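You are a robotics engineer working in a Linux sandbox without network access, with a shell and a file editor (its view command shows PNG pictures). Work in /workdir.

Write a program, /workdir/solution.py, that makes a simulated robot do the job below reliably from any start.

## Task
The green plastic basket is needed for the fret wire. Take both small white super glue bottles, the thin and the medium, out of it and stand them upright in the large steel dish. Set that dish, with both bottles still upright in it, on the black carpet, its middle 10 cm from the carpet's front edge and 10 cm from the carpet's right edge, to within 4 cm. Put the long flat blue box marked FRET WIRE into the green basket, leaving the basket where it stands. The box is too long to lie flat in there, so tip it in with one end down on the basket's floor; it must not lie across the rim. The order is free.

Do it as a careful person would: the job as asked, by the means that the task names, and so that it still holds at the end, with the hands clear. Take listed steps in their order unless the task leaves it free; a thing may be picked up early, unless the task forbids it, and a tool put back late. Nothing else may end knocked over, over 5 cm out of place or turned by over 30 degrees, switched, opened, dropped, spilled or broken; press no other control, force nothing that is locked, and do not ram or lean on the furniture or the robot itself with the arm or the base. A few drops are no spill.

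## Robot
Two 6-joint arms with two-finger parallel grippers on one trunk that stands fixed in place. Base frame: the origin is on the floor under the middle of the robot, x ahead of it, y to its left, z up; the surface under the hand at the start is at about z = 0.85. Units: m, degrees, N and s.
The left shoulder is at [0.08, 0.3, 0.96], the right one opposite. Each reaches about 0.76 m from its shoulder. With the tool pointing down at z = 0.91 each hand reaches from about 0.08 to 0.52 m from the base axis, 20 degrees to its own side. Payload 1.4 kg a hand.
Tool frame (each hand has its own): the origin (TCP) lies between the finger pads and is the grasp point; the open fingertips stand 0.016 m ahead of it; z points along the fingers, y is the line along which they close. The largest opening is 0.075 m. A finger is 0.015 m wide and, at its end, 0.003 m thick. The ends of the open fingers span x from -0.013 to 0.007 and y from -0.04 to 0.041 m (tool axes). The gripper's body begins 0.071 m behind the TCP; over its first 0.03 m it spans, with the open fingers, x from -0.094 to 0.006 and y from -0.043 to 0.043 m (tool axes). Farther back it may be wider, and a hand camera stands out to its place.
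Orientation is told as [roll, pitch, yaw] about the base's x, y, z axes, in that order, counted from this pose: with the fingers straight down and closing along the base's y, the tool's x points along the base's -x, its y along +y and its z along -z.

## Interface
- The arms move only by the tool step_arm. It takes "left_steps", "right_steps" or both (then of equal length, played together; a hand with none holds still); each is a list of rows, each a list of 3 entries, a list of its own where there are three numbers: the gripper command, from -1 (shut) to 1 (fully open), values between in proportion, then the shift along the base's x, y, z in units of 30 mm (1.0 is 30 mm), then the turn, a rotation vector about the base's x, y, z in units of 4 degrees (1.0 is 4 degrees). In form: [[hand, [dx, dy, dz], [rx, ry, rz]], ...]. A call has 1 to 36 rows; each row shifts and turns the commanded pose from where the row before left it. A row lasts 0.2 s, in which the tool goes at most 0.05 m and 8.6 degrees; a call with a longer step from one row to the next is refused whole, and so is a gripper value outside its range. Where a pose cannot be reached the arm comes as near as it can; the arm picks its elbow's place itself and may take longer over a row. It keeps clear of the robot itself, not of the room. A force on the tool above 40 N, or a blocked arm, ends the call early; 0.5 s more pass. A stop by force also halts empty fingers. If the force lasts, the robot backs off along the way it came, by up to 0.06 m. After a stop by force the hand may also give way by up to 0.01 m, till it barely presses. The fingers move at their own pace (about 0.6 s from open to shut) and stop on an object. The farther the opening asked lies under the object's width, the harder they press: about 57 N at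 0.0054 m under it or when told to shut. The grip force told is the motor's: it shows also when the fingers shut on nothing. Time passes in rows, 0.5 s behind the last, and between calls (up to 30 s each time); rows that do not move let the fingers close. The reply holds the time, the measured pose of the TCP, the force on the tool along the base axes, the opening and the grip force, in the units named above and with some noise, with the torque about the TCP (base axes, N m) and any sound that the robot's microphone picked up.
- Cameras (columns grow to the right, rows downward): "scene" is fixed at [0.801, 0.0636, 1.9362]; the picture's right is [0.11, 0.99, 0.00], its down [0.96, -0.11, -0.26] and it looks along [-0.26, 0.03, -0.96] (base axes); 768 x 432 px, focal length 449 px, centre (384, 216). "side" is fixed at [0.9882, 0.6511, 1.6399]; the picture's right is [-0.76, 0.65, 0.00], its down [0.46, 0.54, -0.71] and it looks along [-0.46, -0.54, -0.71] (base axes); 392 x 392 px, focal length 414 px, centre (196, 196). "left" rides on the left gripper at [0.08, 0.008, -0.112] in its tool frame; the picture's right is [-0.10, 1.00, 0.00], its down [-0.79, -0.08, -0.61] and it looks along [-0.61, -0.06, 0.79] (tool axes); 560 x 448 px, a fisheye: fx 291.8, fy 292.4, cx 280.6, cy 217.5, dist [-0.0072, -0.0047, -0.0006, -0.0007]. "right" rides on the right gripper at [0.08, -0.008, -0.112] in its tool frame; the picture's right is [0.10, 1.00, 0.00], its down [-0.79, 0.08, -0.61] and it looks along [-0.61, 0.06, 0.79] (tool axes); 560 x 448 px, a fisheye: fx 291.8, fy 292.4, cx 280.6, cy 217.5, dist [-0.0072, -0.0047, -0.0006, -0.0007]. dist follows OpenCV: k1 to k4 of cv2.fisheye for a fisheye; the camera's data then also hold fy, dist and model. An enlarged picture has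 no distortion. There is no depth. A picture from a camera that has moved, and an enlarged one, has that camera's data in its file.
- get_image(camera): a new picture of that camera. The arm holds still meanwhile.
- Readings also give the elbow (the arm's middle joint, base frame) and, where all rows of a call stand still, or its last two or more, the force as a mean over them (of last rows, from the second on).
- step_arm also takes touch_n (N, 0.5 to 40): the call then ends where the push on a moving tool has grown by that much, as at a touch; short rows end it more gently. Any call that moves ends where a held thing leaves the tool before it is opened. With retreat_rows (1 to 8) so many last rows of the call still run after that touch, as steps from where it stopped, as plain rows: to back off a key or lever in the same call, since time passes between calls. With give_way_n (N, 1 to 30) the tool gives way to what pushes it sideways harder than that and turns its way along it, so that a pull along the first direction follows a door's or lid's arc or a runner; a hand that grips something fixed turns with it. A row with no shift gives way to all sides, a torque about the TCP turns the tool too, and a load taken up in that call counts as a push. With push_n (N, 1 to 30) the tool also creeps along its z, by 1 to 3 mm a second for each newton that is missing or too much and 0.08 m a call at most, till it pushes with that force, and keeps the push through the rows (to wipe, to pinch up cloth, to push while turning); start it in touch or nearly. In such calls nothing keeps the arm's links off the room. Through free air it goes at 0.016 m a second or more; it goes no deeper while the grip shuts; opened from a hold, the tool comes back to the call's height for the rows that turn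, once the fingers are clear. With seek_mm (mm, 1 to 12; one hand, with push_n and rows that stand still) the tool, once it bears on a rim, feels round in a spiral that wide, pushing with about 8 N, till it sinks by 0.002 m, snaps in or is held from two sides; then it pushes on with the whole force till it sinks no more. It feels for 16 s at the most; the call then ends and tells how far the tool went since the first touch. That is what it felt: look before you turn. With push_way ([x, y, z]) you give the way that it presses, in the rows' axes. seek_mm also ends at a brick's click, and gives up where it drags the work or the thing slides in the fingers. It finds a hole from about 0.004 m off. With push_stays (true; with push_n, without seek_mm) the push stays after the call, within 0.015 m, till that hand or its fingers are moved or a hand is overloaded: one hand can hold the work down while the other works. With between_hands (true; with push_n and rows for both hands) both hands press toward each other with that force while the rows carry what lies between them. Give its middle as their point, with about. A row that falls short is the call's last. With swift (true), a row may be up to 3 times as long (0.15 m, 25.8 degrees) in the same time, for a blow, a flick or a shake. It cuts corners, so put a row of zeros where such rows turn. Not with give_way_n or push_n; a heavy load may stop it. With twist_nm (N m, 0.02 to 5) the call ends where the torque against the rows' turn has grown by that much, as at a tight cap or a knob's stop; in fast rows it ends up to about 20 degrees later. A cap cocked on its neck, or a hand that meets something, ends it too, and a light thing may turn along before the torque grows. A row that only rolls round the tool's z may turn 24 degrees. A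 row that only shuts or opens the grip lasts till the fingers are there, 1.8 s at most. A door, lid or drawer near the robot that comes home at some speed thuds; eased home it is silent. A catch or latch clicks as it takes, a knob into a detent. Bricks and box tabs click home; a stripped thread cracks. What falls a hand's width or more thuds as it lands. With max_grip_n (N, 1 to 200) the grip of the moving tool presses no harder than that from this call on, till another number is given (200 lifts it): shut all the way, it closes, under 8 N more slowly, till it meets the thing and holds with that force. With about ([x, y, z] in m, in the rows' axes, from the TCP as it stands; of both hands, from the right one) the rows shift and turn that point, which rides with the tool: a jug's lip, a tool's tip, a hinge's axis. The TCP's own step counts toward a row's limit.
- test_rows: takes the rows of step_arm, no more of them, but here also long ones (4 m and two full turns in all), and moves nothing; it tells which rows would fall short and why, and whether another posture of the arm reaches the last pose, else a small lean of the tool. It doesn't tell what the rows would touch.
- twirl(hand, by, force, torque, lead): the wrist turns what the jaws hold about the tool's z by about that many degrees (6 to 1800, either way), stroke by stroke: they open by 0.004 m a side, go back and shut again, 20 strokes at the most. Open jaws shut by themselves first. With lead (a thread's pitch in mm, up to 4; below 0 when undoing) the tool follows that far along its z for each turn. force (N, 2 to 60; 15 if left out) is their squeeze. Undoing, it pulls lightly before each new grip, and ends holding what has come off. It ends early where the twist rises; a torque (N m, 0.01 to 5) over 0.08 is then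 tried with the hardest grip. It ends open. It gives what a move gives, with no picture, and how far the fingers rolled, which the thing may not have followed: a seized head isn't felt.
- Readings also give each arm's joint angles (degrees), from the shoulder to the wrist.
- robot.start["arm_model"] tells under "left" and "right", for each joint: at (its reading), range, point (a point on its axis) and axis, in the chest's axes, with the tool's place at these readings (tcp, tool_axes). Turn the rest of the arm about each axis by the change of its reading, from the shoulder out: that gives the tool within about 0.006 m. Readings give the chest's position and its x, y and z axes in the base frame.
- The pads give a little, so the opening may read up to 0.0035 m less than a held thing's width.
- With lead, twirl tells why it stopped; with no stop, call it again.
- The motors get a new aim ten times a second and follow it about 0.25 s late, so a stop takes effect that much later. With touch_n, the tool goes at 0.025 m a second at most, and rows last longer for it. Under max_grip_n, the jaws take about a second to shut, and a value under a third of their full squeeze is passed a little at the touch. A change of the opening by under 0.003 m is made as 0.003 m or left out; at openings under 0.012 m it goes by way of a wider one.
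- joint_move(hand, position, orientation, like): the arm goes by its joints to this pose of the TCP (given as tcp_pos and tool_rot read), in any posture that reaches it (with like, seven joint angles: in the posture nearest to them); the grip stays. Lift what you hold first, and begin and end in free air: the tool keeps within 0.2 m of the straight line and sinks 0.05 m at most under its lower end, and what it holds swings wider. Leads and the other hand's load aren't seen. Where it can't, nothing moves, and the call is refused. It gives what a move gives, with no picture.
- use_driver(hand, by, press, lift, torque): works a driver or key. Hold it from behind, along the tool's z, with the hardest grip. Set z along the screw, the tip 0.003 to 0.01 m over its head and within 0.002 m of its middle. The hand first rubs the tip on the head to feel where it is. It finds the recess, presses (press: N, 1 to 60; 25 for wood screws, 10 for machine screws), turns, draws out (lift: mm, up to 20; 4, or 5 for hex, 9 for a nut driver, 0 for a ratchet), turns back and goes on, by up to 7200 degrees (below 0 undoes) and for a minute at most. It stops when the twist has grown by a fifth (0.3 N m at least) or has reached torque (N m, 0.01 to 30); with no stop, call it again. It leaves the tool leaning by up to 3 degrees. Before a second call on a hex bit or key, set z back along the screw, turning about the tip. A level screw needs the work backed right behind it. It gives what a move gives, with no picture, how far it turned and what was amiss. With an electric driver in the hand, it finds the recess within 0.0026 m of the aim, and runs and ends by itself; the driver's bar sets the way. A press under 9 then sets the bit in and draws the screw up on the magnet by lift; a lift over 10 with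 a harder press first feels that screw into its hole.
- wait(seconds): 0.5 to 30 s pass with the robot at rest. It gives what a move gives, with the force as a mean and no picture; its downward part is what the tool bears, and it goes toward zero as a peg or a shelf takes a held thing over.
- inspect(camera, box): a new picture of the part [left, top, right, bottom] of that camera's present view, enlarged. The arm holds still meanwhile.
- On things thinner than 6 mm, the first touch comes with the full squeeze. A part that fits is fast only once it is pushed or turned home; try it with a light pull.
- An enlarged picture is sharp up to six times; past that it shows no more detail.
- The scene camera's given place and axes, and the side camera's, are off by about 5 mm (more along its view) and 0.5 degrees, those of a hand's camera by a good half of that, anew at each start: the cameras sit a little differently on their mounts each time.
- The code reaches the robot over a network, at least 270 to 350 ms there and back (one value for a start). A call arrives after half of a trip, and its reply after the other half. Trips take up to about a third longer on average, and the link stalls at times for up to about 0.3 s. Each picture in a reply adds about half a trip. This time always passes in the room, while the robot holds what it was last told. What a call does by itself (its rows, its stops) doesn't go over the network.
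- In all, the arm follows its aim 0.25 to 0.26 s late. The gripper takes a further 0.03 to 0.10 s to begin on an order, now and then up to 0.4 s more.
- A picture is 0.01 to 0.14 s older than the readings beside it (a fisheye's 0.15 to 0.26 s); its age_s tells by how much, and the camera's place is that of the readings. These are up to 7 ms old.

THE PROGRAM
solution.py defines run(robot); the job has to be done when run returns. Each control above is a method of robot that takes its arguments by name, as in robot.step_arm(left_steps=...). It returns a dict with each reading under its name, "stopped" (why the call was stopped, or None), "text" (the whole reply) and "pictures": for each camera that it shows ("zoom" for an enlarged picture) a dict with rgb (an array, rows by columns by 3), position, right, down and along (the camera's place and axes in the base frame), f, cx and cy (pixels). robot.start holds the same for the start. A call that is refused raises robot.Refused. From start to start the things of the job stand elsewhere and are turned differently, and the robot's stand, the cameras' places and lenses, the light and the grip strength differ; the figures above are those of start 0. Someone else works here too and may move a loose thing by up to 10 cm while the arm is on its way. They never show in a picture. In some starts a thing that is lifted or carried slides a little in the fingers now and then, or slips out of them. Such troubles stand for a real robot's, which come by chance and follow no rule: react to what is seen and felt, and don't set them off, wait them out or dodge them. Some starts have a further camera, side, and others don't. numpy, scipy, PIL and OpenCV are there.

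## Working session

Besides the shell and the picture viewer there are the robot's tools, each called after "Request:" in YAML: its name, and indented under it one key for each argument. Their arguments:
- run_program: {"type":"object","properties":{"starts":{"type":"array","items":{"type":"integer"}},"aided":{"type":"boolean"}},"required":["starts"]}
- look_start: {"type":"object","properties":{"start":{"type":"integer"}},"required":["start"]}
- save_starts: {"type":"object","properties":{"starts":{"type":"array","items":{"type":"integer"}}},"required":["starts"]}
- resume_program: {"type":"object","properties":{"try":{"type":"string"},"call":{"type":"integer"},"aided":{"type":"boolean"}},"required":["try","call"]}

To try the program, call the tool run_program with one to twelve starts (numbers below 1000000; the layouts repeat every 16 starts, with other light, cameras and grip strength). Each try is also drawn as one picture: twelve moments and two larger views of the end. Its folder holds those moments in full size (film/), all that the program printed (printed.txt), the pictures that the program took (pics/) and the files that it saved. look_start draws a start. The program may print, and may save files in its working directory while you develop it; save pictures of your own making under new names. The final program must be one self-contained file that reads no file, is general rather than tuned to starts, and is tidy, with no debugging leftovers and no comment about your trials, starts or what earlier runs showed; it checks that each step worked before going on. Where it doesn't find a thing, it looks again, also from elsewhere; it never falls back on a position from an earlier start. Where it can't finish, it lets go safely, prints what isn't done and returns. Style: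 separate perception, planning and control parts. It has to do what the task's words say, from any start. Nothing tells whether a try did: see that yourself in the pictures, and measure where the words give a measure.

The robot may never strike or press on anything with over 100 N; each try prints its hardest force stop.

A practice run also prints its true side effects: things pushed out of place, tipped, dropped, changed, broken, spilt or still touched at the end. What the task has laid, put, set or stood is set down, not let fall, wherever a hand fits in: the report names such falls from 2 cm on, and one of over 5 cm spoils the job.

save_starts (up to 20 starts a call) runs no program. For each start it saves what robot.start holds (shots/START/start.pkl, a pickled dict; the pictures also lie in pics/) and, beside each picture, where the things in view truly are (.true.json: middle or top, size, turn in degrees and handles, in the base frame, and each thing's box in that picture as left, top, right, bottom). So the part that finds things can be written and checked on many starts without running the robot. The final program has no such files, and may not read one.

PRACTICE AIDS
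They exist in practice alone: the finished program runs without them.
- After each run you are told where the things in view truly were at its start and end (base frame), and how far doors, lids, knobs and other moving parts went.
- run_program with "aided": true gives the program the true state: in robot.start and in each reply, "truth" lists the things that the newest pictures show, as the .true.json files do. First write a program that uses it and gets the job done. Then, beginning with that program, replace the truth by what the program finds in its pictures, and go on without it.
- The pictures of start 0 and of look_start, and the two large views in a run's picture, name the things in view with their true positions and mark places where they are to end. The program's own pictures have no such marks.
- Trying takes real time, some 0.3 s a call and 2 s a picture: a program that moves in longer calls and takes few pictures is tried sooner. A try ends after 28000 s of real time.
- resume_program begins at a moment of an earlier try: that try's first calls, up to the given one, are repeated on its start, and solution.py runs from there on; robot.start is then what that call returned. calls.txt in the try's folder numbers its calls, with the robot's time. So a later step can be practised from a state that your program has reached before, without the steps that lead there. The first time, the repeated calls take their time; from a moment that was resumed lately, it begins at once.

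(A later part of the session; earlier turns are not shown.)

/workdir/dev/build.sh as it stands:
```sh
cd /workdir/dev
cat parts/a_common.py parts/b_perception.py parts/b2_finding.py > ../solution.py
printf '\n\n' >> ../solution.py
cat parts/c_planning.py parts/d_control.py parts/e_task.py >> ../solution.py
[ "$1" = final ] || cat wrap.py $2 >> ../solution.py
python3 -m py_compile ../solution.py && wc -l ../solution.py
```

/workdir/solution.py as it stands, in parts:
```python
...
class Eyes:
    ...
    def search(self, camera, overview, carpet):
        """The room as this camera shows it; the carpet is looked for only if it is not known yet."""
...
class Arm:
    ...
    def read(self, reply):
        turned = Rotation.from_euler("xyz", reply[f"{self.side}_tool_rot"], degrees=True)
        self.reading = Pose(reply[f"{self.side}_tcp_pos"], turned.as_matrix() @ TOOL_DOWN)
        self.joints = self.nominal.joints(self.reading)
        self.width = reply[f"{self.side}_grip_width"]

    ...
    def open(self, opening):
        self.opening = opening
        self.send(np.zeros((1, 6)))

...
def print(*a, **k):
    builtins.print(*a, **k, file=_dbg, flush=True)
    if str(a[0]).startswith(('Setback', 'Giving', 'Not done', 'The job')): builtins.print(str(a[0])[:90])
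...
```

Request:
run_program:
  starts: [226,232,234,236]

```text
start 226: the program ran to its end; ended at 801 s after 327 calls; force stops 0; side effects: none; picture: runs/046_start226/film.png
truly, at the start (base frame, m): thin super glue bottle middle [0.502, 0.019, 0.883], turned -90.0 degrees; parts dish top [0.521, -0.212, 0.864], turned 84.0 degrees; medium super glue bottle middle [0.502, -0.041, 0.883], turned -90.0 degrees; steel parts dish middle [0.521, -0.212, 0.871], turned 84.0 degrees; black bench carpet top [0.79, 0.25, 0.856], turned -90.0 degrees; fret wire box middle [0.428, 0.27, 0.857], turned 156.0 degrees; used battery box middle [0.502, -0.011, 0.885], turned -90.0 degrees; glue nozzle cap middle [0.502, -0.041, 0.938], turned -90.0 degrees; glue nozzle cap middle [0.502, 0.019, 0.94], turned -90.0 degrees
truly, at the end (base frame, m): thin super glue bottle middle [0.73, 0.149, 0.899], turned -63.0 degrees; parts dish top [0.732, 0.125, 0.87], turned 88.0 degrees; medium super glue bottle middle [0.746, 0.092, 0.899], turned -8.0 degrees; steel parts dish middle [0.732, 0.125, 0.877], turned 88.0 degrees; black bench carpet top [0.79, 0.25, 0.856], turned -90.0 degrees; fret wire box middle [0.523, -0.018, 0.908], turned -90.0 degrees; used battery box middle [0.502, -0.011, 0.885], turned -90.0 degrees
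truly, parts that move: soldering heat dial turns from -120 (shut) to 120 (open) degrees: -0 at the start, -0 to -0 on the way, -0 at the end; multimeter dial turns from 0 (shut) to 180 (open) degrees: 0 at the start, 0 to 0 on the way, 0 at the end
Setback: the right arm stopped (imitated): the held thing left the tool.
Setback: the left arm stopped (imitated): the held thing left the tool.
Setback: the left arm stopped in row 4 (left hand): the held thing left the tool; the comm
The job is done.

start 232: the program ran to its end; ended at 634 s after 275 calls; force stops 0; side effects: none; picture: runs/046_start232/film.png
truly, at the start (base frame, m): thin super glue bottle middle [0.502, 0.16, 0.883], turned -90.0 degrees; parts dish top [0.55, -0.054, 0.864], turned 153.0 degrees; medium super glue bottle middle [0.502, 0.1, 0.883], turned -90.0 degrees; steel parts dish middle [0.55, -0.054, 0.871], turned 153.0 degrees; black bench carpet top [0.79, 0.3, 0.856], turned -90.0 degrees; fret wire box middle [0.439, 0.499, 0.857], turned -73.0 degrees; used battery box middle [0.502, 0.13, 0.885], turned -90.0 degrees; glue nozzle cap middle [0.502, 0.16, 0.94], turned -90.0 degrees; glue nozzle cap middle [0.502, 0.1, 0.938], turned -90.0 degrees
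truly, at the end (base frame, m): thin super glue bottle middle [0.747, 0.16, 0.899], turned -36.0 degrees; parts dish top [0.736, 0.18, 0.87], turned 149.0 degrees; medium super glue bottle middle [0.725, 0.21, 0.899], turned -55.0 degrees; steel parts dish middle [0.736, 0.18, 0.877], turned 149.0 degrees; black bench carpet top [0.79, 0.3, 0.856], turned -90.0 degrees; fret wire box middle [0.5, 0.119, 0.899], turned -180.0 degrees; used battery box middle [0.501, 0.13, 0.885], turned -90.0 degrees
truly, parts that move: multimeter dial turns from 0 (shut) to 180 (open) degrees: 0 at the start, 0 to 0 on the way, 0 at the end
Setback: the left arm stopped (imitated): the held thing left the tool.
Setback: the left arm stopped (imitated): the held thing left the tool.
The job is done.

start 234: the program ran to its end; ended at 529 s after 218 calls; force stops 0; side effects: none; picture: runs/046_start234/film.png
truly, at the start (base frame, m): thin super glue bottle middle [0.452, -0.064, 0.883], turned -90.0 degrees; parts dish top [0.492, -0.374, 0.864], turned -20.0 degrees; medium super glue bottle middle [0.452, -0.124, 0.883], turned -90.0 degrees; steel parts dish middle [0.492, -0.374, 0.871], turned -20.0 degrees; black bench carpet top [0.74, 0.3, 0.856], turned -90.0 degrees; fret wire box middle [0.536, 0.145, 0.857], turned 6.0 degrees; used battery box middle [0.452, -0.094, 0.885], turned -90.0 degrees; glue nozzle cap middle [0.452, -0.124, 0.938], turned -90.0 degrees; glue nozzle cap middle [0.452, -0.064, 0.94], turned -90.0 degrees
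truly, at the end (base frame, m): thin super glue bottle middle [0.665, 0.188, 0.899], turned 134.0 degrees; parts dish top [0.688, 0.185, 0.87], turned -15.0 degrees; medium super glue bottle middle [0.71, 0.195, 0.899], turned 155.0 degrees; steel parts dish middle [0.688, 0.185, 0.877], turned -15.0 degrees; black bench carpet top [0.74, 0.3, 0.856], turned -90.0 degrees; fret wire box middle [0.452, -0.105, 0.899], turned 0.0 degrees; used battery box middle [0.452, -0.094, 0.885], turned -90.0 degrees
Setback: the right arm stopped (imitated): the held thing left the tool.
The job is done.

start 236: the program ran to its end; ended at 512 s after 219 calls; force stops 0; side effects: none; picture: runs/046_start236/film.png
truly, at the start (base frame, m): thin super glue bottle middle [0.502, -0.021, 0.883], turned -90.0 degrees; parts dish top [0.532, -0.298, 0.864], turned -40.0 degrees; medium super glue bottle middle [0.502, -0.081, 0.883], turned -90.0 degrees; steel parts dish middle [0.532, -0.298, 0.871], turned -40.0 degrees; black bench carpet top [0.79, 0.3, 0.856], turned -90.0 degrees; fret wire box middle [0.475, 0.324, 0.857], turned 171.0 degrees; used battery box middle [0.502, -0.051, 0.885], turned -90.0 degrees; glue nozzle cap middle [0.502, -0.081, 0.938], turned -90.0 degrees; glue nozzle cap middle [0.502, -0.021, 0.94], turned -90.0 degrees
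truly, at the end (base frame, m): thin super glue bottle middle [0.71, 0.181, 0.899], turned 156.0 degrees; parts dish top [0.732, 0.181, 0.87], turned -17.0 degrees; medium super glue bottle middle [0.76, 0.192, 0.899], turned -151.0 degrees; steel parts dish middle [0.732, 0.181, 0.877], turned -17.0 degrees; black bench carpet top [0.79, 0.3, 0.856], turned -90.0 degrees; fret wire box middle [0.502, -0.062, 0.899], turned 0.0 degrees; used battery box middle [0.502, -0.051, 0.885], turned -90.0 degrees
truly, parts that move: multimeter dial turns from 0 (shut) to 180 (open) degrees: 0 at the start, 0 to 0 on the way, 0 at the end
Setback: the right arm stopped (imitated): the held thing left the tool.
The job is done.
```

```bash
cd /workdir; python dev/summ.py '046*'; grep SURVEY runs/046_start226/debug.txt | cut -c1-150
```

```text
046_start226 
  dish R m-6.81 top0.957 a11/.92 a3/.86 <imitated slip of empty call 24> <PUT BACK Setback('the right arm stopped (imitate> b-18 <S:right arm stopped (imitated): slip.> 
  dish R m-7.31 top0.992 a9/.87 a3/.79 b0 
  bottle L m-1.54 a18/.94 a2/.89 a4/.91 b-1 
  bottle L m-0.54 a1/.93 a2/.77 a5/.81 b0 
  dish L m-1.38 top0.878 a5/.75 a1/.77 <imitated slip of loaded call 176> <PUT BACK Setback('the left arm stopped (imitated> b-4 <S:left arm stopped (imitated): slip.> 
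  dish L m-1.15 top0.878 a6/.75 a1/.76 b-4 
  box L m-0.64 a3/.95 a13/.83 a4/.94 b-1 <call 269 lift<move stopped in row 4 (left hand): slip; the co> <S:left arm stopped in row 4 (left hand): slip; t> 
  box L m-0.76 a7/.96 a11/.97 a0/.96 b0 g-0.1/0.95 a3/.85 b6 <The job is done.>
046_start232 
  dish L m-4.91 top0.912 a18/.96 a1/.96 <imitated slip of empty call 23> <PUT BACK Setback('the left arm stopped (imitated> b-28 <S:left arm stopped (imitated): slip.> 
  dish L m-5.46 top0.897 a18/.93 a2/.93 b-12 
  bottle L m-0.93 a10/.95 a1/.92 a6/.95 b-1 
  bottle L m-0.18 a1/.96 a1/.89 a4/.96 b1 
  dish L m-1.24 top0.878 a3/.86 a0/.79 <imitated slip of loaded call 165> <PUT BACK Setback('the left arm stopped (imitated> b-14 <S:left arm stopped (imitated): slip.> 
  dish L m-1.18 top0.878 a9/.83 a3/.79 b1 
  box L m-0.32 a9/.96 a3/.97 a3/.96 b-0 g4.3/0.64 a4/.94 b-2 <The job is done.>
046_start234 
  bottle R m-0.62 a4/.96 a1/.85 a3/.95 b4 
  bottle R m-0.00 a1/.94 a2/.90 a4/.90 b-2 
  dish R m-2.92 top0.872 a4/.88 a0/.84 <imitated slip of loaded call 82> <PUT BACK Setback('the right arm stopped (imitate> b4 <S:right arm stopped (imitated): slip.> 
  dish R m-2.48 top0.872 a3/.88 a1/.85 b0 
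  dish L m-0.95 top0.878 a12/.85 a2/.86 b-2 
  box L m-1.02 a9/.93 a3/.92 a2/.94 b6 g0.5/0.94 a2/.74 b1 <The job is done.>
046_start236 
  bottle R m-1.87 a15/.94 a2/.91 a6/.98 b8 
  bottle R m-0.22 a2/.95 a1/.66 a3/.93 b-2 
  dish R m-4.03 top0.872 a3/.88 a1/.82 <imitated slip of loaded call 82> <PUT BACK Setback('the right arm stopped (imitate> b-3 <S:right arm stopped (imitated): slip.> 
  dish R m-3.96 top0.872 a1/.86 a0/.78 b3 
  dish L m-1.53 top0.878 a19/.77 a1/.77 b1 
  box L m-0.67 a7/.94 a8/.94 a2/.96 b1 g-0.7/0.94 a3/.87 b-2 <The job is done.>
SURVEY call 8 bas[ 0.498 -0.009] dis[ 0.515 -0.21 ] box[0.426 0.271] bot[0.498 0.021] bot[ 0.498 -0.039] goal [0.725 0.132]
SURVEY call 49 bas[ 0.498 -0.009] dis[ 0.707 -0.111] box[0.426 0.271] bot[0.498 0.021] bot[ 0.498 -0.039] goal [0.725 0.132]
SURVEY call 91 bas[ 0.498 -0.009] dis[0.56  0.205] box[0.426 0.271] bot[0.498 0.021] bot[ 0.498 -0.039] goal [0.725 0.132]
SURVEY call 125 bas[ 0.498 -0.009] dis[0.56  0.205] box[0.426 0.271] bot[ 0.498 -0.039] bot[0.556 0.235] goal [0.725 0.132]
SURVEY call 161 bas[ 0.498 -0.009] dis[0.56  0.205] box[0.426 0.271] bot[0.556 0.235] bot[0.574 0.173] goal [0.725 0.132]
SURVEY call 203 bas[ 0.498 -0.009] dis[0.661 0.157] box[0.426 0.271] bot[0.66  0.186] bot[0.674 0.124] goal [0.725 0.132]
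SURVEY call 249 bas[ 0.498 -0.009] dis[0.727 0.123] box[0.426 0.271] bot[0.741 0.09 ] bot[0.727 0.148] goal [0.725 0.132]
SURVEY call 283 bas[ 0.498 -0.009] dis[0.727 0.123] box[0.428 0.273] bot[0.741 0.09 ] bot[0.727 0.148] goal [0.725 0.132]
SURVEY call 327 bas[ 0.498 -0.009] dis[0.727 0.123] box[ 0.523 -0.016]t38 bot[0.741 0.09 ] bot[0.727 0.148] goal [0.725 0.132]
```

```bash
cd /workdir; sh dev/build.sh final; awk 'length>120 {print FNR": "length}' solution.py; python - <<'E'
import ast,re
s=open('/workdir/solution.py').read(); t=ast.parse(s)
names=[n.name for n in ast.walk(t) if isinstance(n,(ast.FunctionDef,ast.ClassDef))]+[n.id for n in ast.walk(t) if isinstance(n,ast.Name) and isinstance(n.ctx,ast.Store) and n.id.isupper()]
print('unused',[n for n in set(names) if len(re.findall(r'\b'+n+r'\b',s))<2])
print([l for l in s.splitlines() if re.search(r'\bopen\(|pickle|truth|debug|TODO|start \d',l) and 'arm.open' not in l and 'def open' not in l])
E
cp solution.py dev/sol_047.py; rm -rf dev/parts_v13; cp -r dev/parts dev/parts_v13; grep -n "def completed" -A19 solution.py
```

```text
2124 ../solution.py
unused ['__getitem__', '__matmul__']
[]
805:def completed(room, other, doubt):
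806-    """A room with its missing things taken from another look.
807-
808-    As cameras differ, each is shifted by as much as the nearest thing that both looks show; a bottle
809-    within doubt of a known one is that one. What was found near a vessel before the vessel is dropped.
810-    """
811-    pairs = [(room.one(kind), other.one(kind)) for kind in (Basket, Dish, Box) if room.one(kind) and other.one(kind)]
812-    room = Room(other.carpet, room.things)
813-    for thing in other.things:
814-        ours, theirs = min(pairs, key=lambda pair: length(pair[1].xy - thing.xy), default=(thing, thing))
815-        new, known = replace(thing, pose=thing.pose.shifted(vec(*(ours.xy - theirs.xy)))), room.all(type(thing))
816-        if not known and thing in other.vessels:
817-            room = room.without(*(near for near in room.all(Box, Bottle) if length(near.xy - new.xy) < 0.18))
818-        if not known or isinstance(new, Bottle) and len(known) == 1 and length(known[0].middle - new.middle) > doubt:
819-            room = room.plus(new)
820-    return room
821-
822-
823-def bare_places(view, carpet, dish):
824-    """Places where there is room for the dish, wholly on the bench or wholly on the carpet."""
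```

Request:
run_program:
  starts: [276,277,278,279,280,281,282,283,284,285,286,287]

```text
start 276: the program ran to its end; ended at 472 s after 196 calls; force stops 0; side effects: none; picture: runs/047_start276/film.png
truly, at the start (base frame, m): thin super glue bottle middle [0.452, 0.117, 0.883], turned -90.0 degrees; parts dish top [0.488, -0.188, 0.864], turned -38.0 degrees; medium super glue bottle middle [0.452, 0.057, 0.883], turned -90.0 degrees; steel parts dish middle [0.488, -0.188, 0.871], turned -38.0 degrees; black bench carpet top [0.74, 0.35, 0.856], turned -90.0 degrees; fret wire box middle [0.459, 0.398, 0.857], turned 169.0 degrees; used battery box middle [0.452, 0.087, 0.885], turned -90.0 degrees; glue nozzle cap middle [0.452, 0.117, 0.94], turned -90.0 degrees; glue nozzle cap middle [0.452, 0.057, 0.938], turned -90.0 degrees
truly, at the end (base frame, m): thin super glue bottle middle [0.686, 0.262, 0.899], turned -65.0 degrees; parts dish top [0.686, 0.235, 0.87], turned -42.0 degrees; medium super glue bottle middle [0.686, 0.203, 0.899], turned -14.0 degrees; steel parts dish middle [0.686, 0.235, 0.877], turned -42.0 degrees; black bench carpet top [0.74, 0.35, 0.856], turned -90.0 degrees; fret wire box middle [0.453, 0.076, 0.899], turned 0.0 degrees; used battery box middle [0.452, 0.087, 0.885], turned -90.0 degrees
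truly, parts that move: multimeter dial turns from 0 (shut) to 180 (open) degrees: 0 at the start, 0 to 0 on the way, 0 at the end
Setback: the dish is not where it was seen.
The job is done.

start 277: the program ran to its end; ended at 312 s after 149 calls; force stops 0; side effects: none; picture: runs/047_start277/film.png
truly, at the start (base frame, m): thin super glue bottle middle [0.452, 0.186, 0.883], turned -90.0 degrees; parts dish top [0.468, -0.002, 0.864], turned 175.0 degrees; medium super glue bottle middle [0.452, 0.126, 0.883], turned -90.0 degrees; steel parts dish middle [0.468, -0.002, 0.871], turned 175.0 degrees; black bench carpet top [0.74, 0.35, 0.856], turned -90.0 degrees; fret wire box middle [0.35, 0.52, 0.857], turned -172.0 degrees; used battery box middle [0.452, 0.156, 0.885], turned -90.0 degrees; glue nozzle cap middle [0.452, 0.186, 0.94], turned -90.0 degrees; glue nozzle cap middle [0.452, 0.126, 0.938], turned -90.0 degrees
truly, at the end (base frame, m): thin super glue bottle middle [0.68, 0.265, 0.899], turned -49.0 degrees; parts dish top [0.684, 0.235, 0.87], turned 176.0 degrees; medium super glue bottle middle [0.687, 0.207, 0.899], turned -3.0 degrees; steel parts dish middle [0.684, 0.235, 0.877], turned 176.0 degrees; black bench carpet top [0.74, 0.35, 0.856], turned -90.0 degrees; fret wire box middle [0.452, 0.145, 0.899], turned 0.0 degrees; used battery box middle [0.452, 0.156, 0.885], turned -90.0 degrees
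truly, parts that move: multimeter dial turns from 0 (shut) to 180 (open) degrees: 0 at the start, 0 to 0 on the way, 0 at the end
The job is done.

start 278: the program ran to its end; ended at 420 s after 192 calls; force stops 0; side effects: none; picture: runs/047_start278/film.png
truly, at the start (base frame, m): thin super glue bottle middle [0.452, 0.12, 0.883], turned -90.0 degrees; parts dish top [0.489, -0.209, 0.864], turned -40.0 degrees; medium super glue bottle middle [0.452, 0.06, 0.883], turned -90.0 degrees; steel parts dish middle [0.489, -0.209, 0.871], turned -40.0 degrees; black bench carpet top [0.74, 0.3, 0.856], turned -90.0 degrees; fret wire box middle [0.386, 0.456, 0.857], turned -16.0 degrees; used battery box middle [0.452, 0.09, 0.885], turned -90.0 degrees; glue nozzle cap middle [0.452, 0.12, 0.94], turned -90.0 degrees; glue nozzle cap middle [0.452, 0.06, 0.938], turned -90.0 degrees
truly, at the end (base frame, m): thin super glue bottle middle [0.678, 0.215, 0.899], turned -45.0 degrees; parts dish top [0.682, 0.189, 0.87], turned -41.0 degrees; medium super glue bottle middle [0.679, 0.166, 0.899], turned 0.0 degrees; steel parts dish middle [0.682, 0.189, 0.877], turned -41.0 degrees; black bench carpet top [0.74, 0.3, 0.856], turned -90.0 degrees; fret wire box middle [0.451, 0.079, 0.899], turned 180.0 degrees; used battery box middle [0.452, 0.09, 0.885], turned -90.0 degrees
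The job is done.

start 279: the program ran to its end; ended at 328 s after 146 calls; force stops 0; side effects: none; picture: runs/047_start279/film.png
truly, at the start (base frame, m): thin super glue bottle middle [0.452, 0.011, 0.883], turned -90.0 degrees; parts dish top [0.511, -0.243, 0.864], turned 2.0 degrees; medium super glue bottle middle [0.452, -0.049, 0.883], turned -90.0 degrees; steel parts dish middle [0.511, -0.243, 0.871], turned 2.0 degrees; black bench carpet top [0.74, 0.1, 0.856], turned -90.0 degrees; fret wire box middle [0.388, 0.135, 0.857], turned -94.0 degrees; used battery box middle [0.452, -0.019, 0.885], turned -90.0 degrees; glue nozzle cap middle [0.452, -0.049, 0.938], turned -90.0 degrees; glue nozzle cap middle [0.452, 0.011, 0.94], turned -90.0 degrees
truly, at the end (base frame, m): thin super glue bottle middle [0.678, -0.045, 0.899], turned -140.0 degrees; parts dish top [0.681, -0.015, 0.87], turned 1.0 degrees; medium super glue bottle middle [0.69, 0.009, 0.899], turned 154.0 degrees; steel parts dish middle [0.681, -0.015, 0.877], turned 1.0 degrees; black bench carpet top [0.74, 0.1, 0.856], turned -90.0 degrees; fret wire box middle [0.45, -0.03, 0.899], turned -180.0 degrees; used battery box middle [0.452, -0.019, 0.885], turned -90.0 degrees
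truly, parts that move: multimeter dial turns from 0 (shut) to 180 (open) degrees: 0 at the start, 0 to 0 on the way, 0 at the end
The job is done.

start 280: the program ran to its end; ended at 1248 s after 502 calls; force stops 0; side effects: none; picture: runs/047_start280/film.png
truly, at the start (base frame, m): thin super glue bottle middle [0.502, 0.16, 0.883], turned -90.0 degrees; parts dish top [0.55, -0.054, 0.864], turned 153.0 degrees; medium super glue bottle middle [0.502, 0.1, 0.883], turned -90.0 degrees; steel parts dish middle [0.55, -0.054, 0.871], turned 153.0 degrees; black bench carpet top [0.79, 0.3, 0.856], turned -90.0 degrees; fret wire box middle [0.439, 0.499, 0.857], turned -73.0 degrees; used battery box middle [0.502, 0.13, 0.885], turned -90.0 degrees; glue nozzle cap middle [0.502, 0.16, 0.94], turned -90.0 degrees; glue nozzle cap middle [0.502, 0.1, 0.938], turned -90.0 degrees
truly, at the end (base frame, m): thin super glue bottle middle [0.733, 0.161, 0.899], turned -130.0 degrees; parts dish top [0.73, 0.186, 0.87], turned 148.0 degrees; medium super glue bottle middle [0.727, 0.211, 0.899], turned -108.0 degrees; steel parts dish middle [0.73, 0.186, 0.877], turned 148.0 degrees; black bench carpet top [0.79, 0.3, 0.856], turned -90.0 degrees; fret wire box middle [0.503, 0.119, 0.899], turned 180.0 degrees; used battery box middle [0.502, 0.13, 0.885], turned -90.0 degrees
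truly, parts that move: multimeter dial turns from 0 (shut) to 180 (open) degrees: 0 at the start, 0 to 0 on the way, 0 at the end
Setback: the dish is not where it was seen.
Setback: the left arm stopped in row 6 (left hand): the held thing left the tool; the commanded pose is now the measured one.
Setback: the bottle is not where it was seen.
Setback: the bottle is not where it was seen.
Setback: the bottle is not where it was seen.
The job is done.

start 281: the program ran to its end; ended at 352 s after 151 calls; force stops 0; side effects: none; picture: runs/047_start281/film.png
truly, at the start (base frame, m): thin super glue bottle middle [0.452, 0.068, 0.883], turned -90.0 degrees; parts dish top [0.477, -0.186, 0.864], turned 146.0 degrees; medium super glue bottle middle [0.452, 0.008, 0.883], turned -90.0 degrees; steel parts dish middle [0.477, -0.186, 0.871], turned 146.0 degrees; black bench carpet top [0.74, 0.3, 0.856], turned -90.0 degrees; fret wire box middle [0.401, 0.411, 0.857], turned -118.0 degrees; used battery box middle [0.452, 0.038, 0.885], turned -90.0 degrees; glue nozzle cap middle [0.452, 0.068, 0.94], turned -90.0 degrees; glue nozzle cap middle [0.452, 0.008, 0.938], turned -90.0 degrees
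truly, at the end (base frame, m): thin super glue bottle middle [0.648, 0.172, 0.899], turned 133.0 degrees; parts dish top [0.675, 0.182, 0.87], turned 145.0 degrees; medium super glue bottle middle [0.703, 0.19, 0.899], turned 162.0 degrees; steel parts dish middle [0.675, 0.182, 0.877], turned 145.0 degrees; black bench carpet top [0.74, 0.3, 0.856], turned -90.0 degrees; fret wire box middle [0.452, 0.027, 0.899], turned 180.0 degrees; used battery box middle [0.452, 0.038, 0.885], turned -90.0 degrees
truly, parts that move: multimeter dial turns from 0 (shut) to 180 (open) degrees: 0 at the start, 0 to 0 on the way, 0 at the end
The job is done.

start 282: the program ran to its end; ended at 465 s after 191 calls; force stops 0; side effects: none; picture: runs/047_start282/film.png
truly, at the start (base frame, m): thin super glue bottle middle [0.452, -0.064, 0.883], turned -90.0 degrees; parts dish top [0.492, -0.374, 0.864], turned -20.0 degrees; medium super glue bottle middle [0.452, -0.124, 0.883], turned -90.0 degrees; steel parts dish middle [0.492, -0.374, 0.871], turned -20.0 degrees; black bench carpet top [0.74, 0.3, 0.856], turned -90.0 degrees; fret wire box middle [0.536, 0.145, 0.857], turned 6.0 degrees; used battery box middle [0.452, -0.094, 0.885], turned -90.0 degrees; glue nozzle cap middle [0.452, -0.124, 0.938], turned -90.0 degrees; glue nozzle cap middle [0.452, -0.064, 0.94], turned -90.0 degrees
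truly, at the end (base frame, m): thin super glue bottle middle [0.657, 0.183, 0.899], turned 156.0 degrees; parts dish top [0.684, 0.187, 0.87], turned -10.0 degrees; medium super glue bottle middle [0.709, 0.191, 0.899], turned 176.0 degrees; steel parts dish middle [0.684, 0.187, 0.877], turned -10.0 degrees; black bench carpet top [0.74, 0.3, 0.856], turned -90.0 degrees; fret wire box middle [0.451, -0.105, 0.899], turned 0.0 degrees; used battery box middle [0.452, -0.094, 0.885], turned -90.0 degrees
truly, parts that move: multimeter dial turns from 0 (shut) to 180 (open) degrees: 0 at the start, 0 to 0 on the way, 0 at the end
The job is done.

start 283: the program ran to its end; ended at 487 s after 196 calls; force stops 0; side effects: none; picture: runs/047_start283/film.png
truly, at the start (base frame, m): thin super glue bottle middle [0.452, 0.101, 0.883], turned -90.0 degrees; parts dish top [0.513, -0.152, 0.864], turned -93.0 degrees; medium super glue bottle middle [0.452, 0.041, 0.883], turned -90.0 degrees; steel parts dish middle [0.513, -0.152, 0.871], turned -93.0 degrees; black bench carpet top [0.74, 0.3, 0.856], turned -90.0 degrees; fret wire box middle [0.489, 0.271, 0.857], turned -162.0 degrees; used battery box middle [0.452, 0.071, 0.885], turned -90.0 degrees; glue nozzle cap middle [0.452, 0.101, 0.94], turned -90.0 degrees; glue nozzle cap middle [0.452, 0.041, 0.938], turned -90.0 degrees
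truly, at the end (base frame, m): thin super glue bottle middle [0.682, 0.21, 0.899], turned -60.0 degrees; parts dish top [0.688, 0.185, 0.87], turned -97.0 degrees; medium super glue bottle middle [0.688, 0.157, 0.899], turned -9.0 degrees; steel parts dish middle [0.688, 0.185, 0.877], turned -97.0 degrees; black bench carpet top [0.74, 0.3, 0.856], turned -90.0 degrees; fret wire box middle [0.453, 0.06, 0.899], turned 180.0 degrees; used battery box middle [0.452, 0.071, 0.885], turned -90.0 degrees
truly, parts that move: multimeter dial turns from 0 (shut) to 180 (open) degrees: 0 at the start, 0 to 0 on the way, 0 at the end
Setback: the dish is not where it was seen.
The job is done.

start 284: the program ran to its end; ended at 443 s after 189 calls; force stops 0; side effects: none; picture: runs/047_start284/film.png
truly, at the start (base frame, m): thin super glue bottle middle [0.502, -0.021, 0.883], turned -90.0 degrees; parts dish top [0.532, -0.298, 0.864], turned -40.0 degrees; medium super glue bottle middle [0.502, -0.081, 0.883], turned -90.0 degrees; steel parts dish middle [0.532, -0.298, 0.871], turned -40.0 degrees; black bench carpet top [0.79, 0.3, 0.856], turned -90.0 degrees; fret wire box middle [0.475, 0.324, 0.857], turned 171.0 degrees; used battery box middle [0.502, -0.051, 0.885], turned -90.0 degrees; glue nozzle cap middle [0.502, -0.081, 0.938], turned -90.0 degrees; glue nozzle cap middle [0.502, -0.021, 0.94], turned -90.0 degrees
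truly, at the end (base frame, m): thin super glue bottle middle [0.716, 0.188, 0.899], turned 156.0 degrees; parts dish top [0.738, 0.176, 0.87], turned -18.0 degrees; medium super glue bottle middle [0.769, 0.193, 0.899], turned -154.0 degrees; steel parts dish middle [0.738, 0.176, 0.877], turned -18.0 degrees; black bench carpet top [0.79, 0.3, 0.856], turned -90.0 degrees; fret wire box middle [0.502, -0.062, 0.899], turned 0.0 degrees; used battery box middle [0.502, -0.051, 0.885], turned -90.0 degrees
truly, parts that move: multimeter dial turns from 0 (shut) to 180 (open) degrees: 0 at the start, 0 to 0 on the way, 0 at the end
The job is done.

start 285: the program ran to its end; ended at 443 s after 190 calls; force stops 0; side effects: none; picture: runs/047_start285/film.png
truly, at the start (base frame, m): thin super glue bottle middle [0.502, 0.064, 0.883], turned -90.0 degrees; parts dish top [0.526, -0.225, 0.864], turned -166.0 degrees; medium super glue bottle middle [0.502, 0.004, 0.883], turned -90.0 degrees; steel parts dish middle [0.526, -0.225, 0.871], turned -166.0 degrees; black bench carpet top [0.79, 0.15, 0.856], turned -90.0 degrees; fret wire box middle [0.553, 0.217, 0.857], turned -140.0 degrees; used battery box middle [0.502, 0.034, 0.885], turned -90.0 degrees; glue nozzle cap middle [0.502, 0.064, 0.94], turned -90.0 degrees; glue nozzle cap middle [0.502, 0.004, 0.938], turned -90.0 degrees
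truly, at the end (base frame, m): thin super glue bottle middle [0.71, 0.05, 0.899], turned 3.0 degrees; parts dish top [0.729, 0.027, 0.87], turned -173.0 degrees; medium super glue bottle middle [0.747, 0.002, 0.899], turned 32.0 degrees; steel parts dish middle [0.729, 0.027, 0.877], turned -173.0 degrees; black bench carpet top [0.79, 0.15, 0.856], turned -90.0 degrees; fret wire box middle [0.501, 0.023, 0.899], turned 180.0 degrees; used battery box middle [0.502, 0.034, 0.885], turned -90.0 degrees
truly, parts that move: multimeter dial turns from 0 (shut) to 180 (open) degrees: 0 at the start, 0 to 0 on the way, 0 at the end
The job is done.

start 286: the program ran to its end; ended at 1007 s after 391 calls; force stops 0; side effects: none; picture: runs/047_start286/film.png
truly, at the start (base frame, m): thin super glue bottle middle [0.502, -0.077, 0.883], turned -90.0 degrees; parts dish top [0.536, -0.38, 0.864], turned 81.0 degrees; medium super glue bottle middle [0.502, -0.137, 0.883], turned -90.0 degrees; steel parts dish middle [0.536, -0.38, 0.871], turned 81.0 degrees; black bench carpet top [0.79, 0.3, 0.856], turned -90.0 degrees; fret wire box middle [0.453, 0.235, 0.857], turned 128.0 degrees; used battery box middle [0.502, -0.107, 0.885], turned -90.0 degrees; glue nozzle cap middle [0.502, -0.137, 0.938], turned -90.0 degrees; glue nozzle cap middle [0.502, -0.077, 0.94], turned -90.0 degrees
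truly, at the end (base frame, m): thin super glue bottle middle [0.744, 0.201, 0.899], turned 178.0 degrees; parts dish top [0.73, 0.178, 0.87], turned 61.0 degrees; medium super glue bottle middle [0.722, 0.16, 0.899], turned -29.0 degrees; steel parts dish middle [0.73, 0.178, 0.877], turned 61.0 degrees; black bench carpet top [0.79, 0.3, 0.856], turned -90.0 degrees; fret wire box middle [0.514, -0.11, 0.908], turned 91.0 degrees; used battery box middle [0.493, -0.108, 0.885], turned -89.0 degrees
truly, parts that move: multimeter dial turns from 0 (shut) to 180 (open) degrees: 0 at the start, 0 to 0 on the way, 0 at the end
Setback: the right arm stopped in row 6 (right hand): the held thing left the tool; the commanded pose is now the measured one.
Setback: the right arm stopped in row 7 (right hand): the held thing left the tool; the commanded pose is now the measured one.
Setback: the left arm stopped in row 4 (left hand): the held thing left the tool; the commanded pose is now the measured one.
The job is done.

start 287: the program ran to its end; ended at 461 s after 202 calls; force stops 0; side effects: none; picture: runs/047_start287/film.png
truly, at the start (base frame, m): thin super glue bottle middle [0.502, -0.007, 0.883], turned -90.0 degrees; parts dish top [0.57, -0.24, 0.864], turned 162.0 degrees; medium super glue bottle middle [0.502, -0.067, 0.883], turned -90.0 degrees; steel parts dish middle [0.57, -0.24, 0.871], turned 162.0 degrees; black bench carpet top [0.79, 0.3, 0.856], turned -90.0 degrees; fret wire box middle [0.448, 0.27, 0.857], turned -122.0 degrees; used battery box middle [0.502, -0.037, 0.885], turned -90.0 degrees; glue nozzle cap middle [0.502, -0.067, 0.938], turned -90.0 degrees; glue nozzle cap middle [0.502,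 -0.007, 0.94], turned -90.0 degrees
truly, at the end (base frame, m): thin super glue bottle middle [0.727, 0.156, 0.899], turned -153.0 degrees; parts dish top [0.731, 0.183, 0.87], turned 167.0 degrees; medium super glue bottle middle [0.737, 0.212, 0.899], turned -166.0 degrees; steel parts dish middle [0.731, 0.183, 0.877], turned 167.0 degrees; black bench carpet top [0.79, 0.3, 0.856], turned -90.0 degrees; fret wire box middle [0.499, -0.048, 0.899], turned 180.0 degrees; used battery box middle [0.502, -0.037, 0.885], turned -90.0 degrees
truly, parts that move: soldering heat dial turns from -120 (shut) to 120 (open) degrees: -0 at the start, -0 to -0 on the way, -0 at the end; multimeter dial turns from 0 (shut) to 180 (open) degrees: 0 at the start, 0 to 0 on the way, 0 at the end
The job is done.
```

View /workdir/runs/047_start280/film.png

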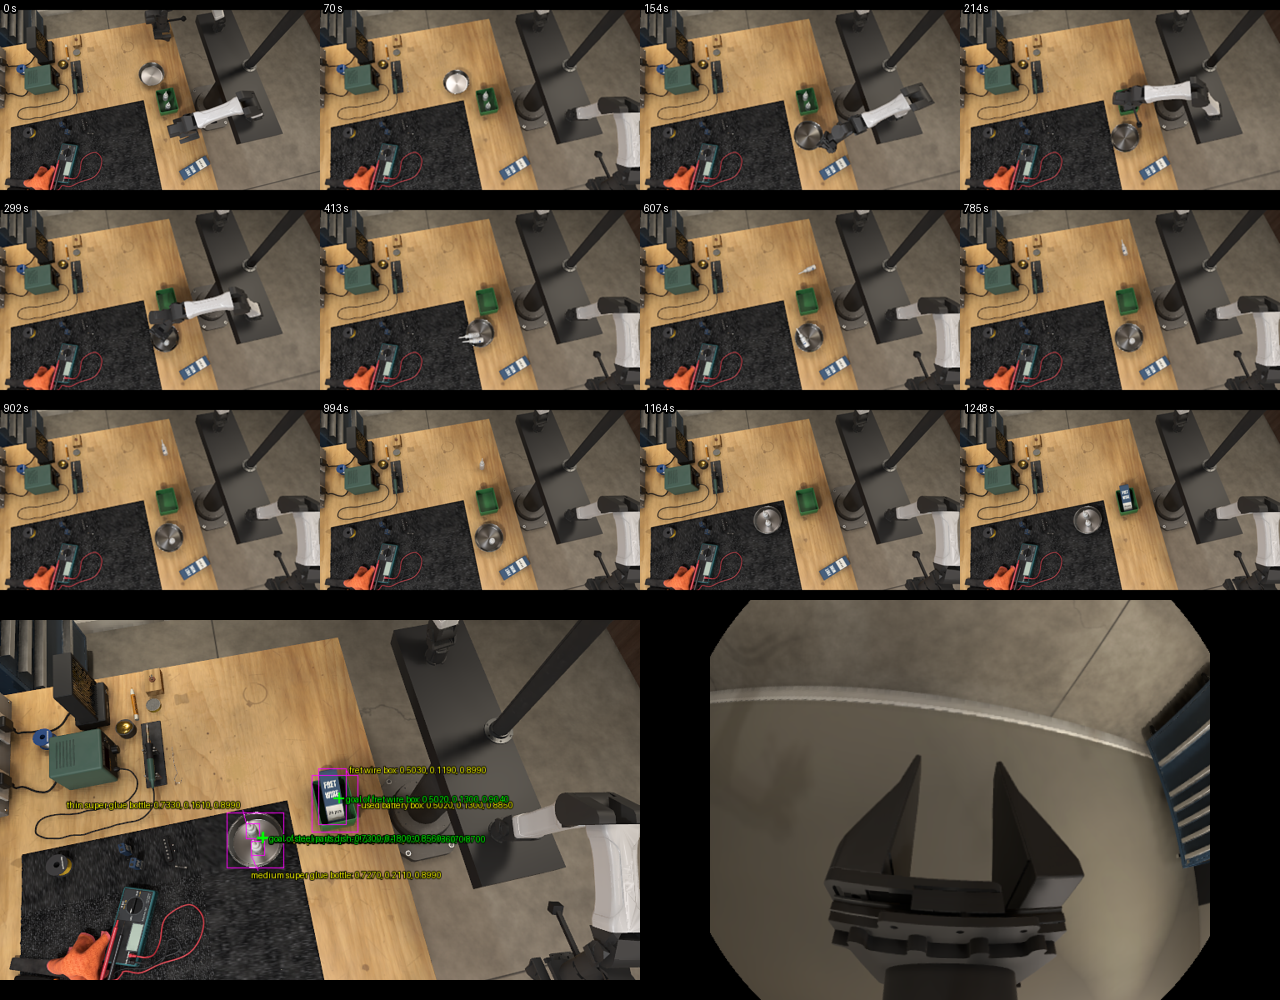

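View /workdir/runs/047_start286/film.png

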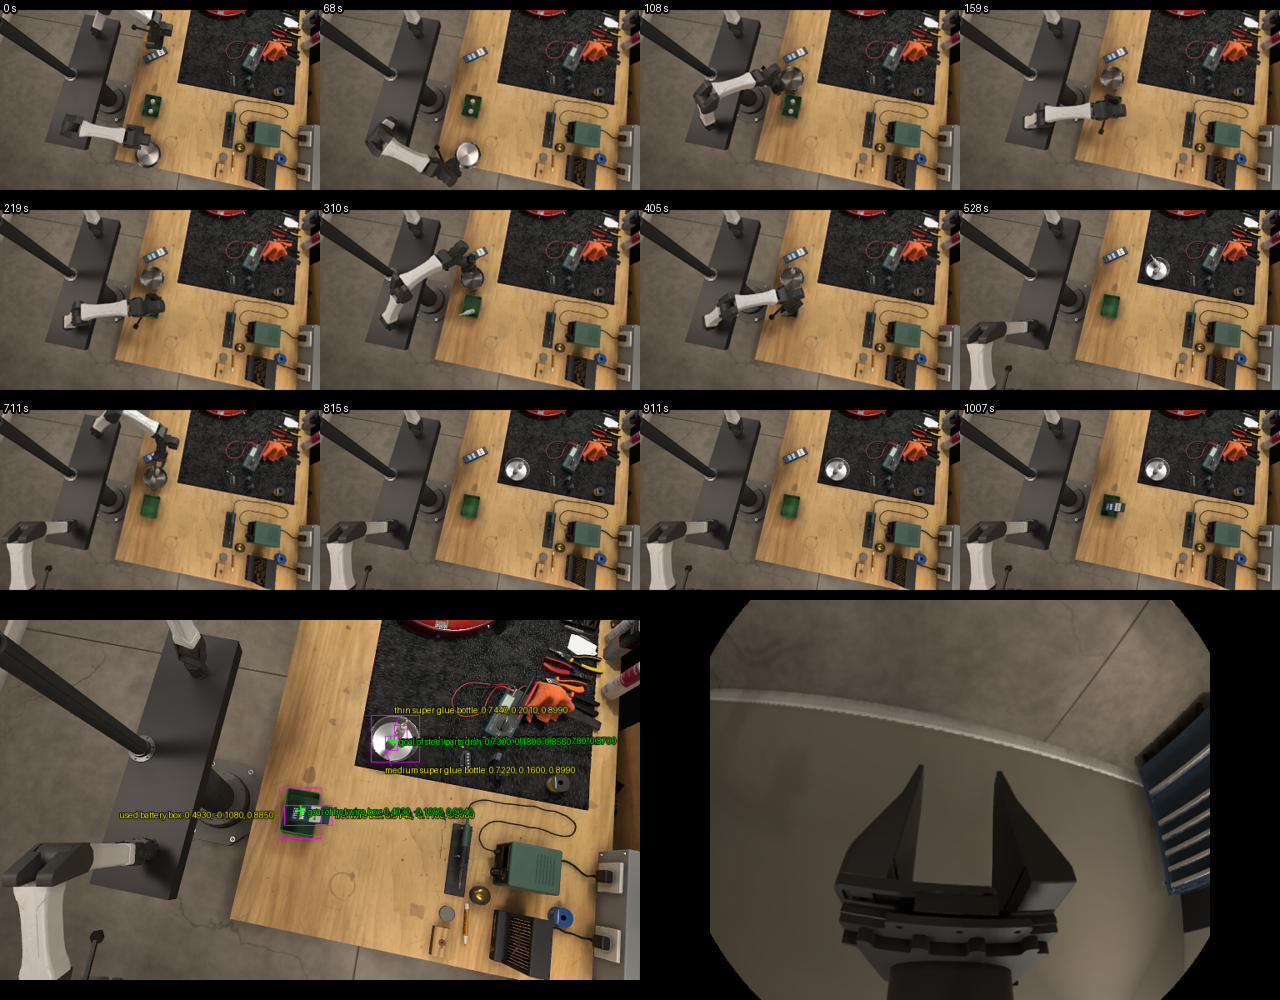

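```bash
cd /workdir; ls runs/047_start280/pics | grep -v json | grep -v zoom | tr '\n' ' ' | sed 's/.png//g'; echo; awk '$2>560 && $2<1000 && $4!="step_arm" && $4!="inspect" {printf "%s:%s ", $1,$2}' runs/047_start280/calls.txt; echo; cat dev/x_res.py; sed -n '/^def measure_hand/,/^def measure_grip/p' dev/parts/b2_finding.py
```

```text
000_left 000_right 000_scene 000_side 006_scene 015_left 020_scene 029_left 031_left 074_scene 081_left 083_left 090_left 106_scene 113_left 116_left 123_left 138_scene 144_left 150_left 178_scene 191_left 194_left 213_scene 226_left 229_left 261_scene 274_left 276_left 282_left 295_scene 308_right 310_right 312_right 331_scene 344_right 346_right 349_scene 361_right 364_right 367_scene 379_right 382_right 386_scene 399_right 402_right 404_right 428_scene 441_left 444_left 453_left 465_scene 471_left 474_left 500_scene 507_left 510_left 512_left 525_left 526_left 541_scene 
230:566.4 242:613.4 244:616.8 250:630.8 262:653.7 274:702.2 276:705.5 278:707.6 296:744.8 308:791.3 310:794.7 313:803.4 325:842.9 327:846.2 330:854.6 342:889.6 345:894.2 348:902.5 361:940.7 364:945.3 366:947.3 389:994.4 

# resume hook: start pictures and arm model from the saved start
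_run2 = run
class _Resumed:
    def __init__(s, robot):
        st = pickle.load(open('/workdir/shots/%d/start.pkl' % RES_START, 'rb'))
        s.start = {**st, **robot.start, 'pictures': st['pictures']}; s.r = robot
    def __getattr__(s, n): return getattr(s.r, n)
def run(robot): _run2(_Resumed(robot))
def measure_hand(view, reading, expected, spread, things, vessels):
    """The tool's true pose, from where its camera sees things whose places are known.

    Returns that pose and how clearly the first of the things shows.
    """
    mount = reading.inverse() @ view.camera

    def arrange(values):
        camera = expected.nudged(values) @ mount
        return [(view, thing, camera, [vessel for vessel in vessels if vessel is not thing]) for thing in things]

    fit = Fit(arrange, spread, np.zeros(6))
    values, _ = fit.best(scatter(spread, 4000), 0.004, 6)
    return expected.nudged(values), fit.traces(values)[0].quality()


def measure_grip(view, reading, kind, grip):
```

```bash
cd /workdir; python - <<'E'
import cv2,numpy as np
P='runs/047_start280/pics/'
n=['344_right','346_right','361_right','364_right','379_right','382_right','399_right','402_right']
ims=[cv2.putText(cv2.resize(cv2.imread(P+k+'.png'),(350,280)),k,(5,20),0,.6,(0,255,255),2) for k in n]
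cv2.imwrite('pics/v.png',np.vstack([np.hstack(ims[:4]),np.hstack(ims[4:])]))
E
```

```text
(no output)
```

View /workdir/pics/v.png

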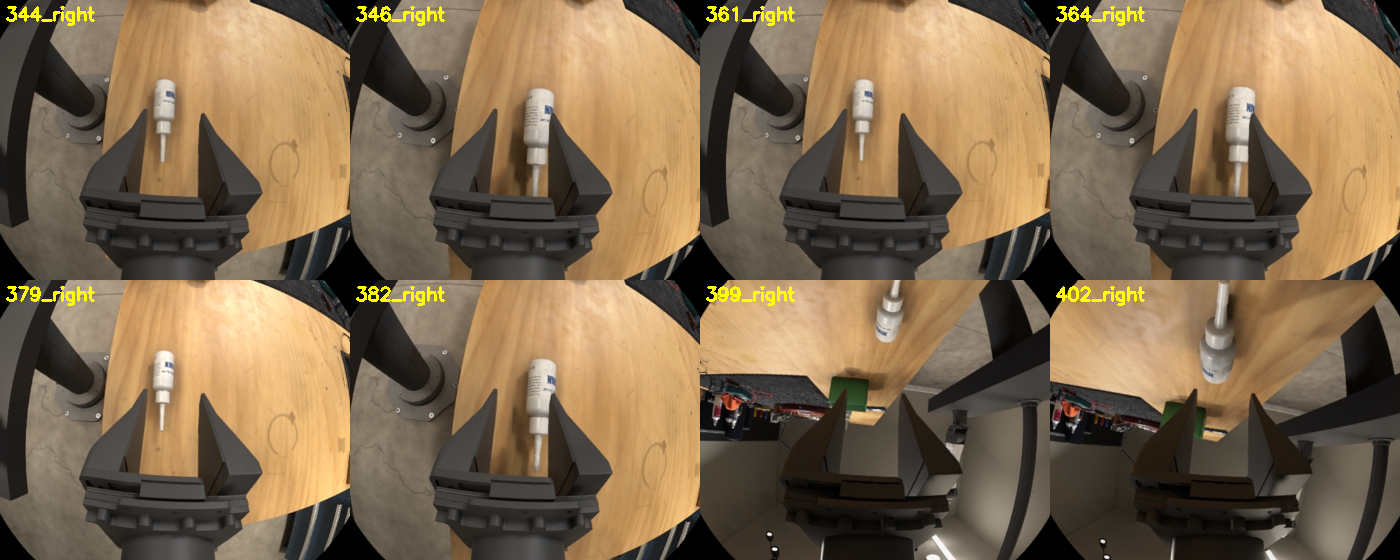

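Request:
save_starts:
  starts: [280]

```text
shots/280: start.pkl, pics/000_scene.true.json, pics/000_right.true.json, pics/000_left.true.json, pics/000_side.true.json
```

```bash
cd /workdir; head -c 500 runs/047_start280/pics/346_right.json; echo; ls runs/047_start280/pics | grep png | awk -F_ '$1>=331 && $1<=345' | tr '\n' ' '; sed -n '/^class Trace/,$p' dev/parts/b_perception.py
```

```text
{"position": [0.3826, -0.2464, 1.0386], "right": [0.9637, 0.1211, 0.2379], "down": [0.1539, -0.9803, -0.1243], "along": [0.2182, 0.1563, -0.9633], "f": 291.8, "cx": 280.6, "cy": 217.5, "fy": 292.4, "dist": [-0.0072, -0.0047, -0.0006, -0.0007], "model": "fisheye", "age_s": 0.206}
331_scene.png 332_zoom.png 333_zoom.png 334_zoom.png 335_zoom.png 336_zoom.png 337_zoom.png 338_zoom.png 339_zoom.png 340_zoom.png 344_right.png class Trace:
    """A thing's outline in a view, for a pose of the thing and of the camera, or arrays of them."""

    def __init__(self, view, thing, camera, vessels=()):
        self.view, self.looks = view, LOOKS[type(thing)]
        self.in_camera = camera.inverse() @ thing.pose
        self.points, strokes, sense, seen = self.looks.outline(self.in_camera.inverse().pos)
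        for vessel in vessels:
            seen = seen & ~hidden_by(vessel, thing.pose.place(self.points), camera.pos)
        self.pixels = view.pixels(self.in_camera.place(self.points))
        tangents = view.pixels(self.in_camera.place(self.points + 0.1 * strokes)) - self.pixels
        self.scale = view.picture["f"] / np.median(length(self.in_camera.pos))
        self.normals = 1j * tangents / (abs(tangents) + 1e-9) * np.where(sense < 0, -1, 1)
        self.weights = 10 * abs(tangents) / self.scale * seen * view.sample(view.free, self.pixels)
        self.bounding = sense != 0

    def evidence(self, blur, offsets=0.0):
        """The evidence at each point of the outline, moved outward by offsets; both are in metres."""
        pixels = self.pixels + offsets * self.scale * self.normals
        edge, colour = (self.view.evidence(cue, pixels, self.normals, blur * self.scale)
                        for cue in ("edge", self.looks.colour))
        share = self.looks.colour_weight
        return (1 - share) * edge.clip(-1, 1) + share * colour.clip(-1, 1) * self.bounding

    def score(self, blur):
        """The length of outline that is borne out, less a share of all that ought to show."""
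        return ((self.evidence(blur) - 0.15) * self.weights).sum(-1)

    def quality(self, within=0.0012):
        """The share of the visible outline along which there is clear evidence close by."""
        near = self.evidence(0.0005, np.linspace(-within, within, 5)[:, None]).max(0)
        return ((near > 0.22) * self.weights).sum() / (self.weights.sum() + 0.01)


class Fit:
    """Adjusts parameters until the outlines of things lie on the edges in pictures.

    arrange(parameters) gives, for each sighting, the view, the thing, the camera's pose and the
    vessels that may hide the thing. The parameters are expected within spread of their centre.
    """

    def __init__(self, arrange, spread, centre=None):
        self.arrange, self.spread = arrange, np.array(spread, float)
        self.centre = centre

    def traces(self, values):
        return [Trace(*sighting) for sighting in self.arrange(values)]

    def score(self, values, blur):
        total = sum(trace.score(blur) for trace in self.traces(values))
        return total if self.centre is None else total - 0.004 * length((values - self.centre) / self.spread) ** 2

    def refine(self, start, reach):
        """Search across the outlines, first within reach and then ever closer."""
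        values, centre = np.array(start, float), start if self.centre is None else self.centre
        for reach in np.append(np.geomspace(reach, 0.0007, int(2 * np.log2(reach / 0.0005)) + 1), 0.0007):
            rows, pulls = [np.eye(len(values))], [(centre - values) / self.spread]
            nudged = self.arrange(values + np.diag(self.spread) * 1e-3)
            for trace, (view, thing, camera, _) in zip(self.traces(values), nudged):
                moved = view.pixels((camera.inverse() @ thing.pose).place(trace.points)) - trace.pixels
                slopes = (moved * trace.normals.conj()).real.T * 1e3 / trace.scale
                offsets = np.linspace(-2.5, 2.5, 21)[:, None] * reach
                votes = np.maximum(trace.evidence(reach / 3, offsets), 0) ** 3 * np.exp(-0.5 * (offsets / reach) ** 2)
                total = votes.sum(0) + 1e-9
                trust = np.sqrt(trace.weights / 0.015 * total / (total + 0.1)) / (0.0003 + 0.3 * reach)
                rows.append(slopes * trust[:, None])
                pulls.append((votes * offsets).sum(0) / total * trust)
            values += self.spread * np.linalg.lstsq(np.vstack(rows), np.concatenate(pulls), rcond=None)[0]
        return values

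    def best(self, starts, blur, tries=4):
        """Refine the most promising of many starts, and give the best outcome with its score."""
        scores = np.concatenate([self.score(part, blur) for part in np.array_split(starts, len(starts) // 2000 + 1)])
        outcomes = []
        while len(outcomes) < tries and np.isfinite(scores.max()):
            start = starts[scores.argmax()]
            scores[length((starts - start) / self.spread) < 0.7] = -np.inf
            outcomes.append(self.refine(start, 1.2 * blur))
        scores = [self.score(values, 0.0007) for values in outcomes]
        return outcomes[np.argmax(scores)], max(scores)
```

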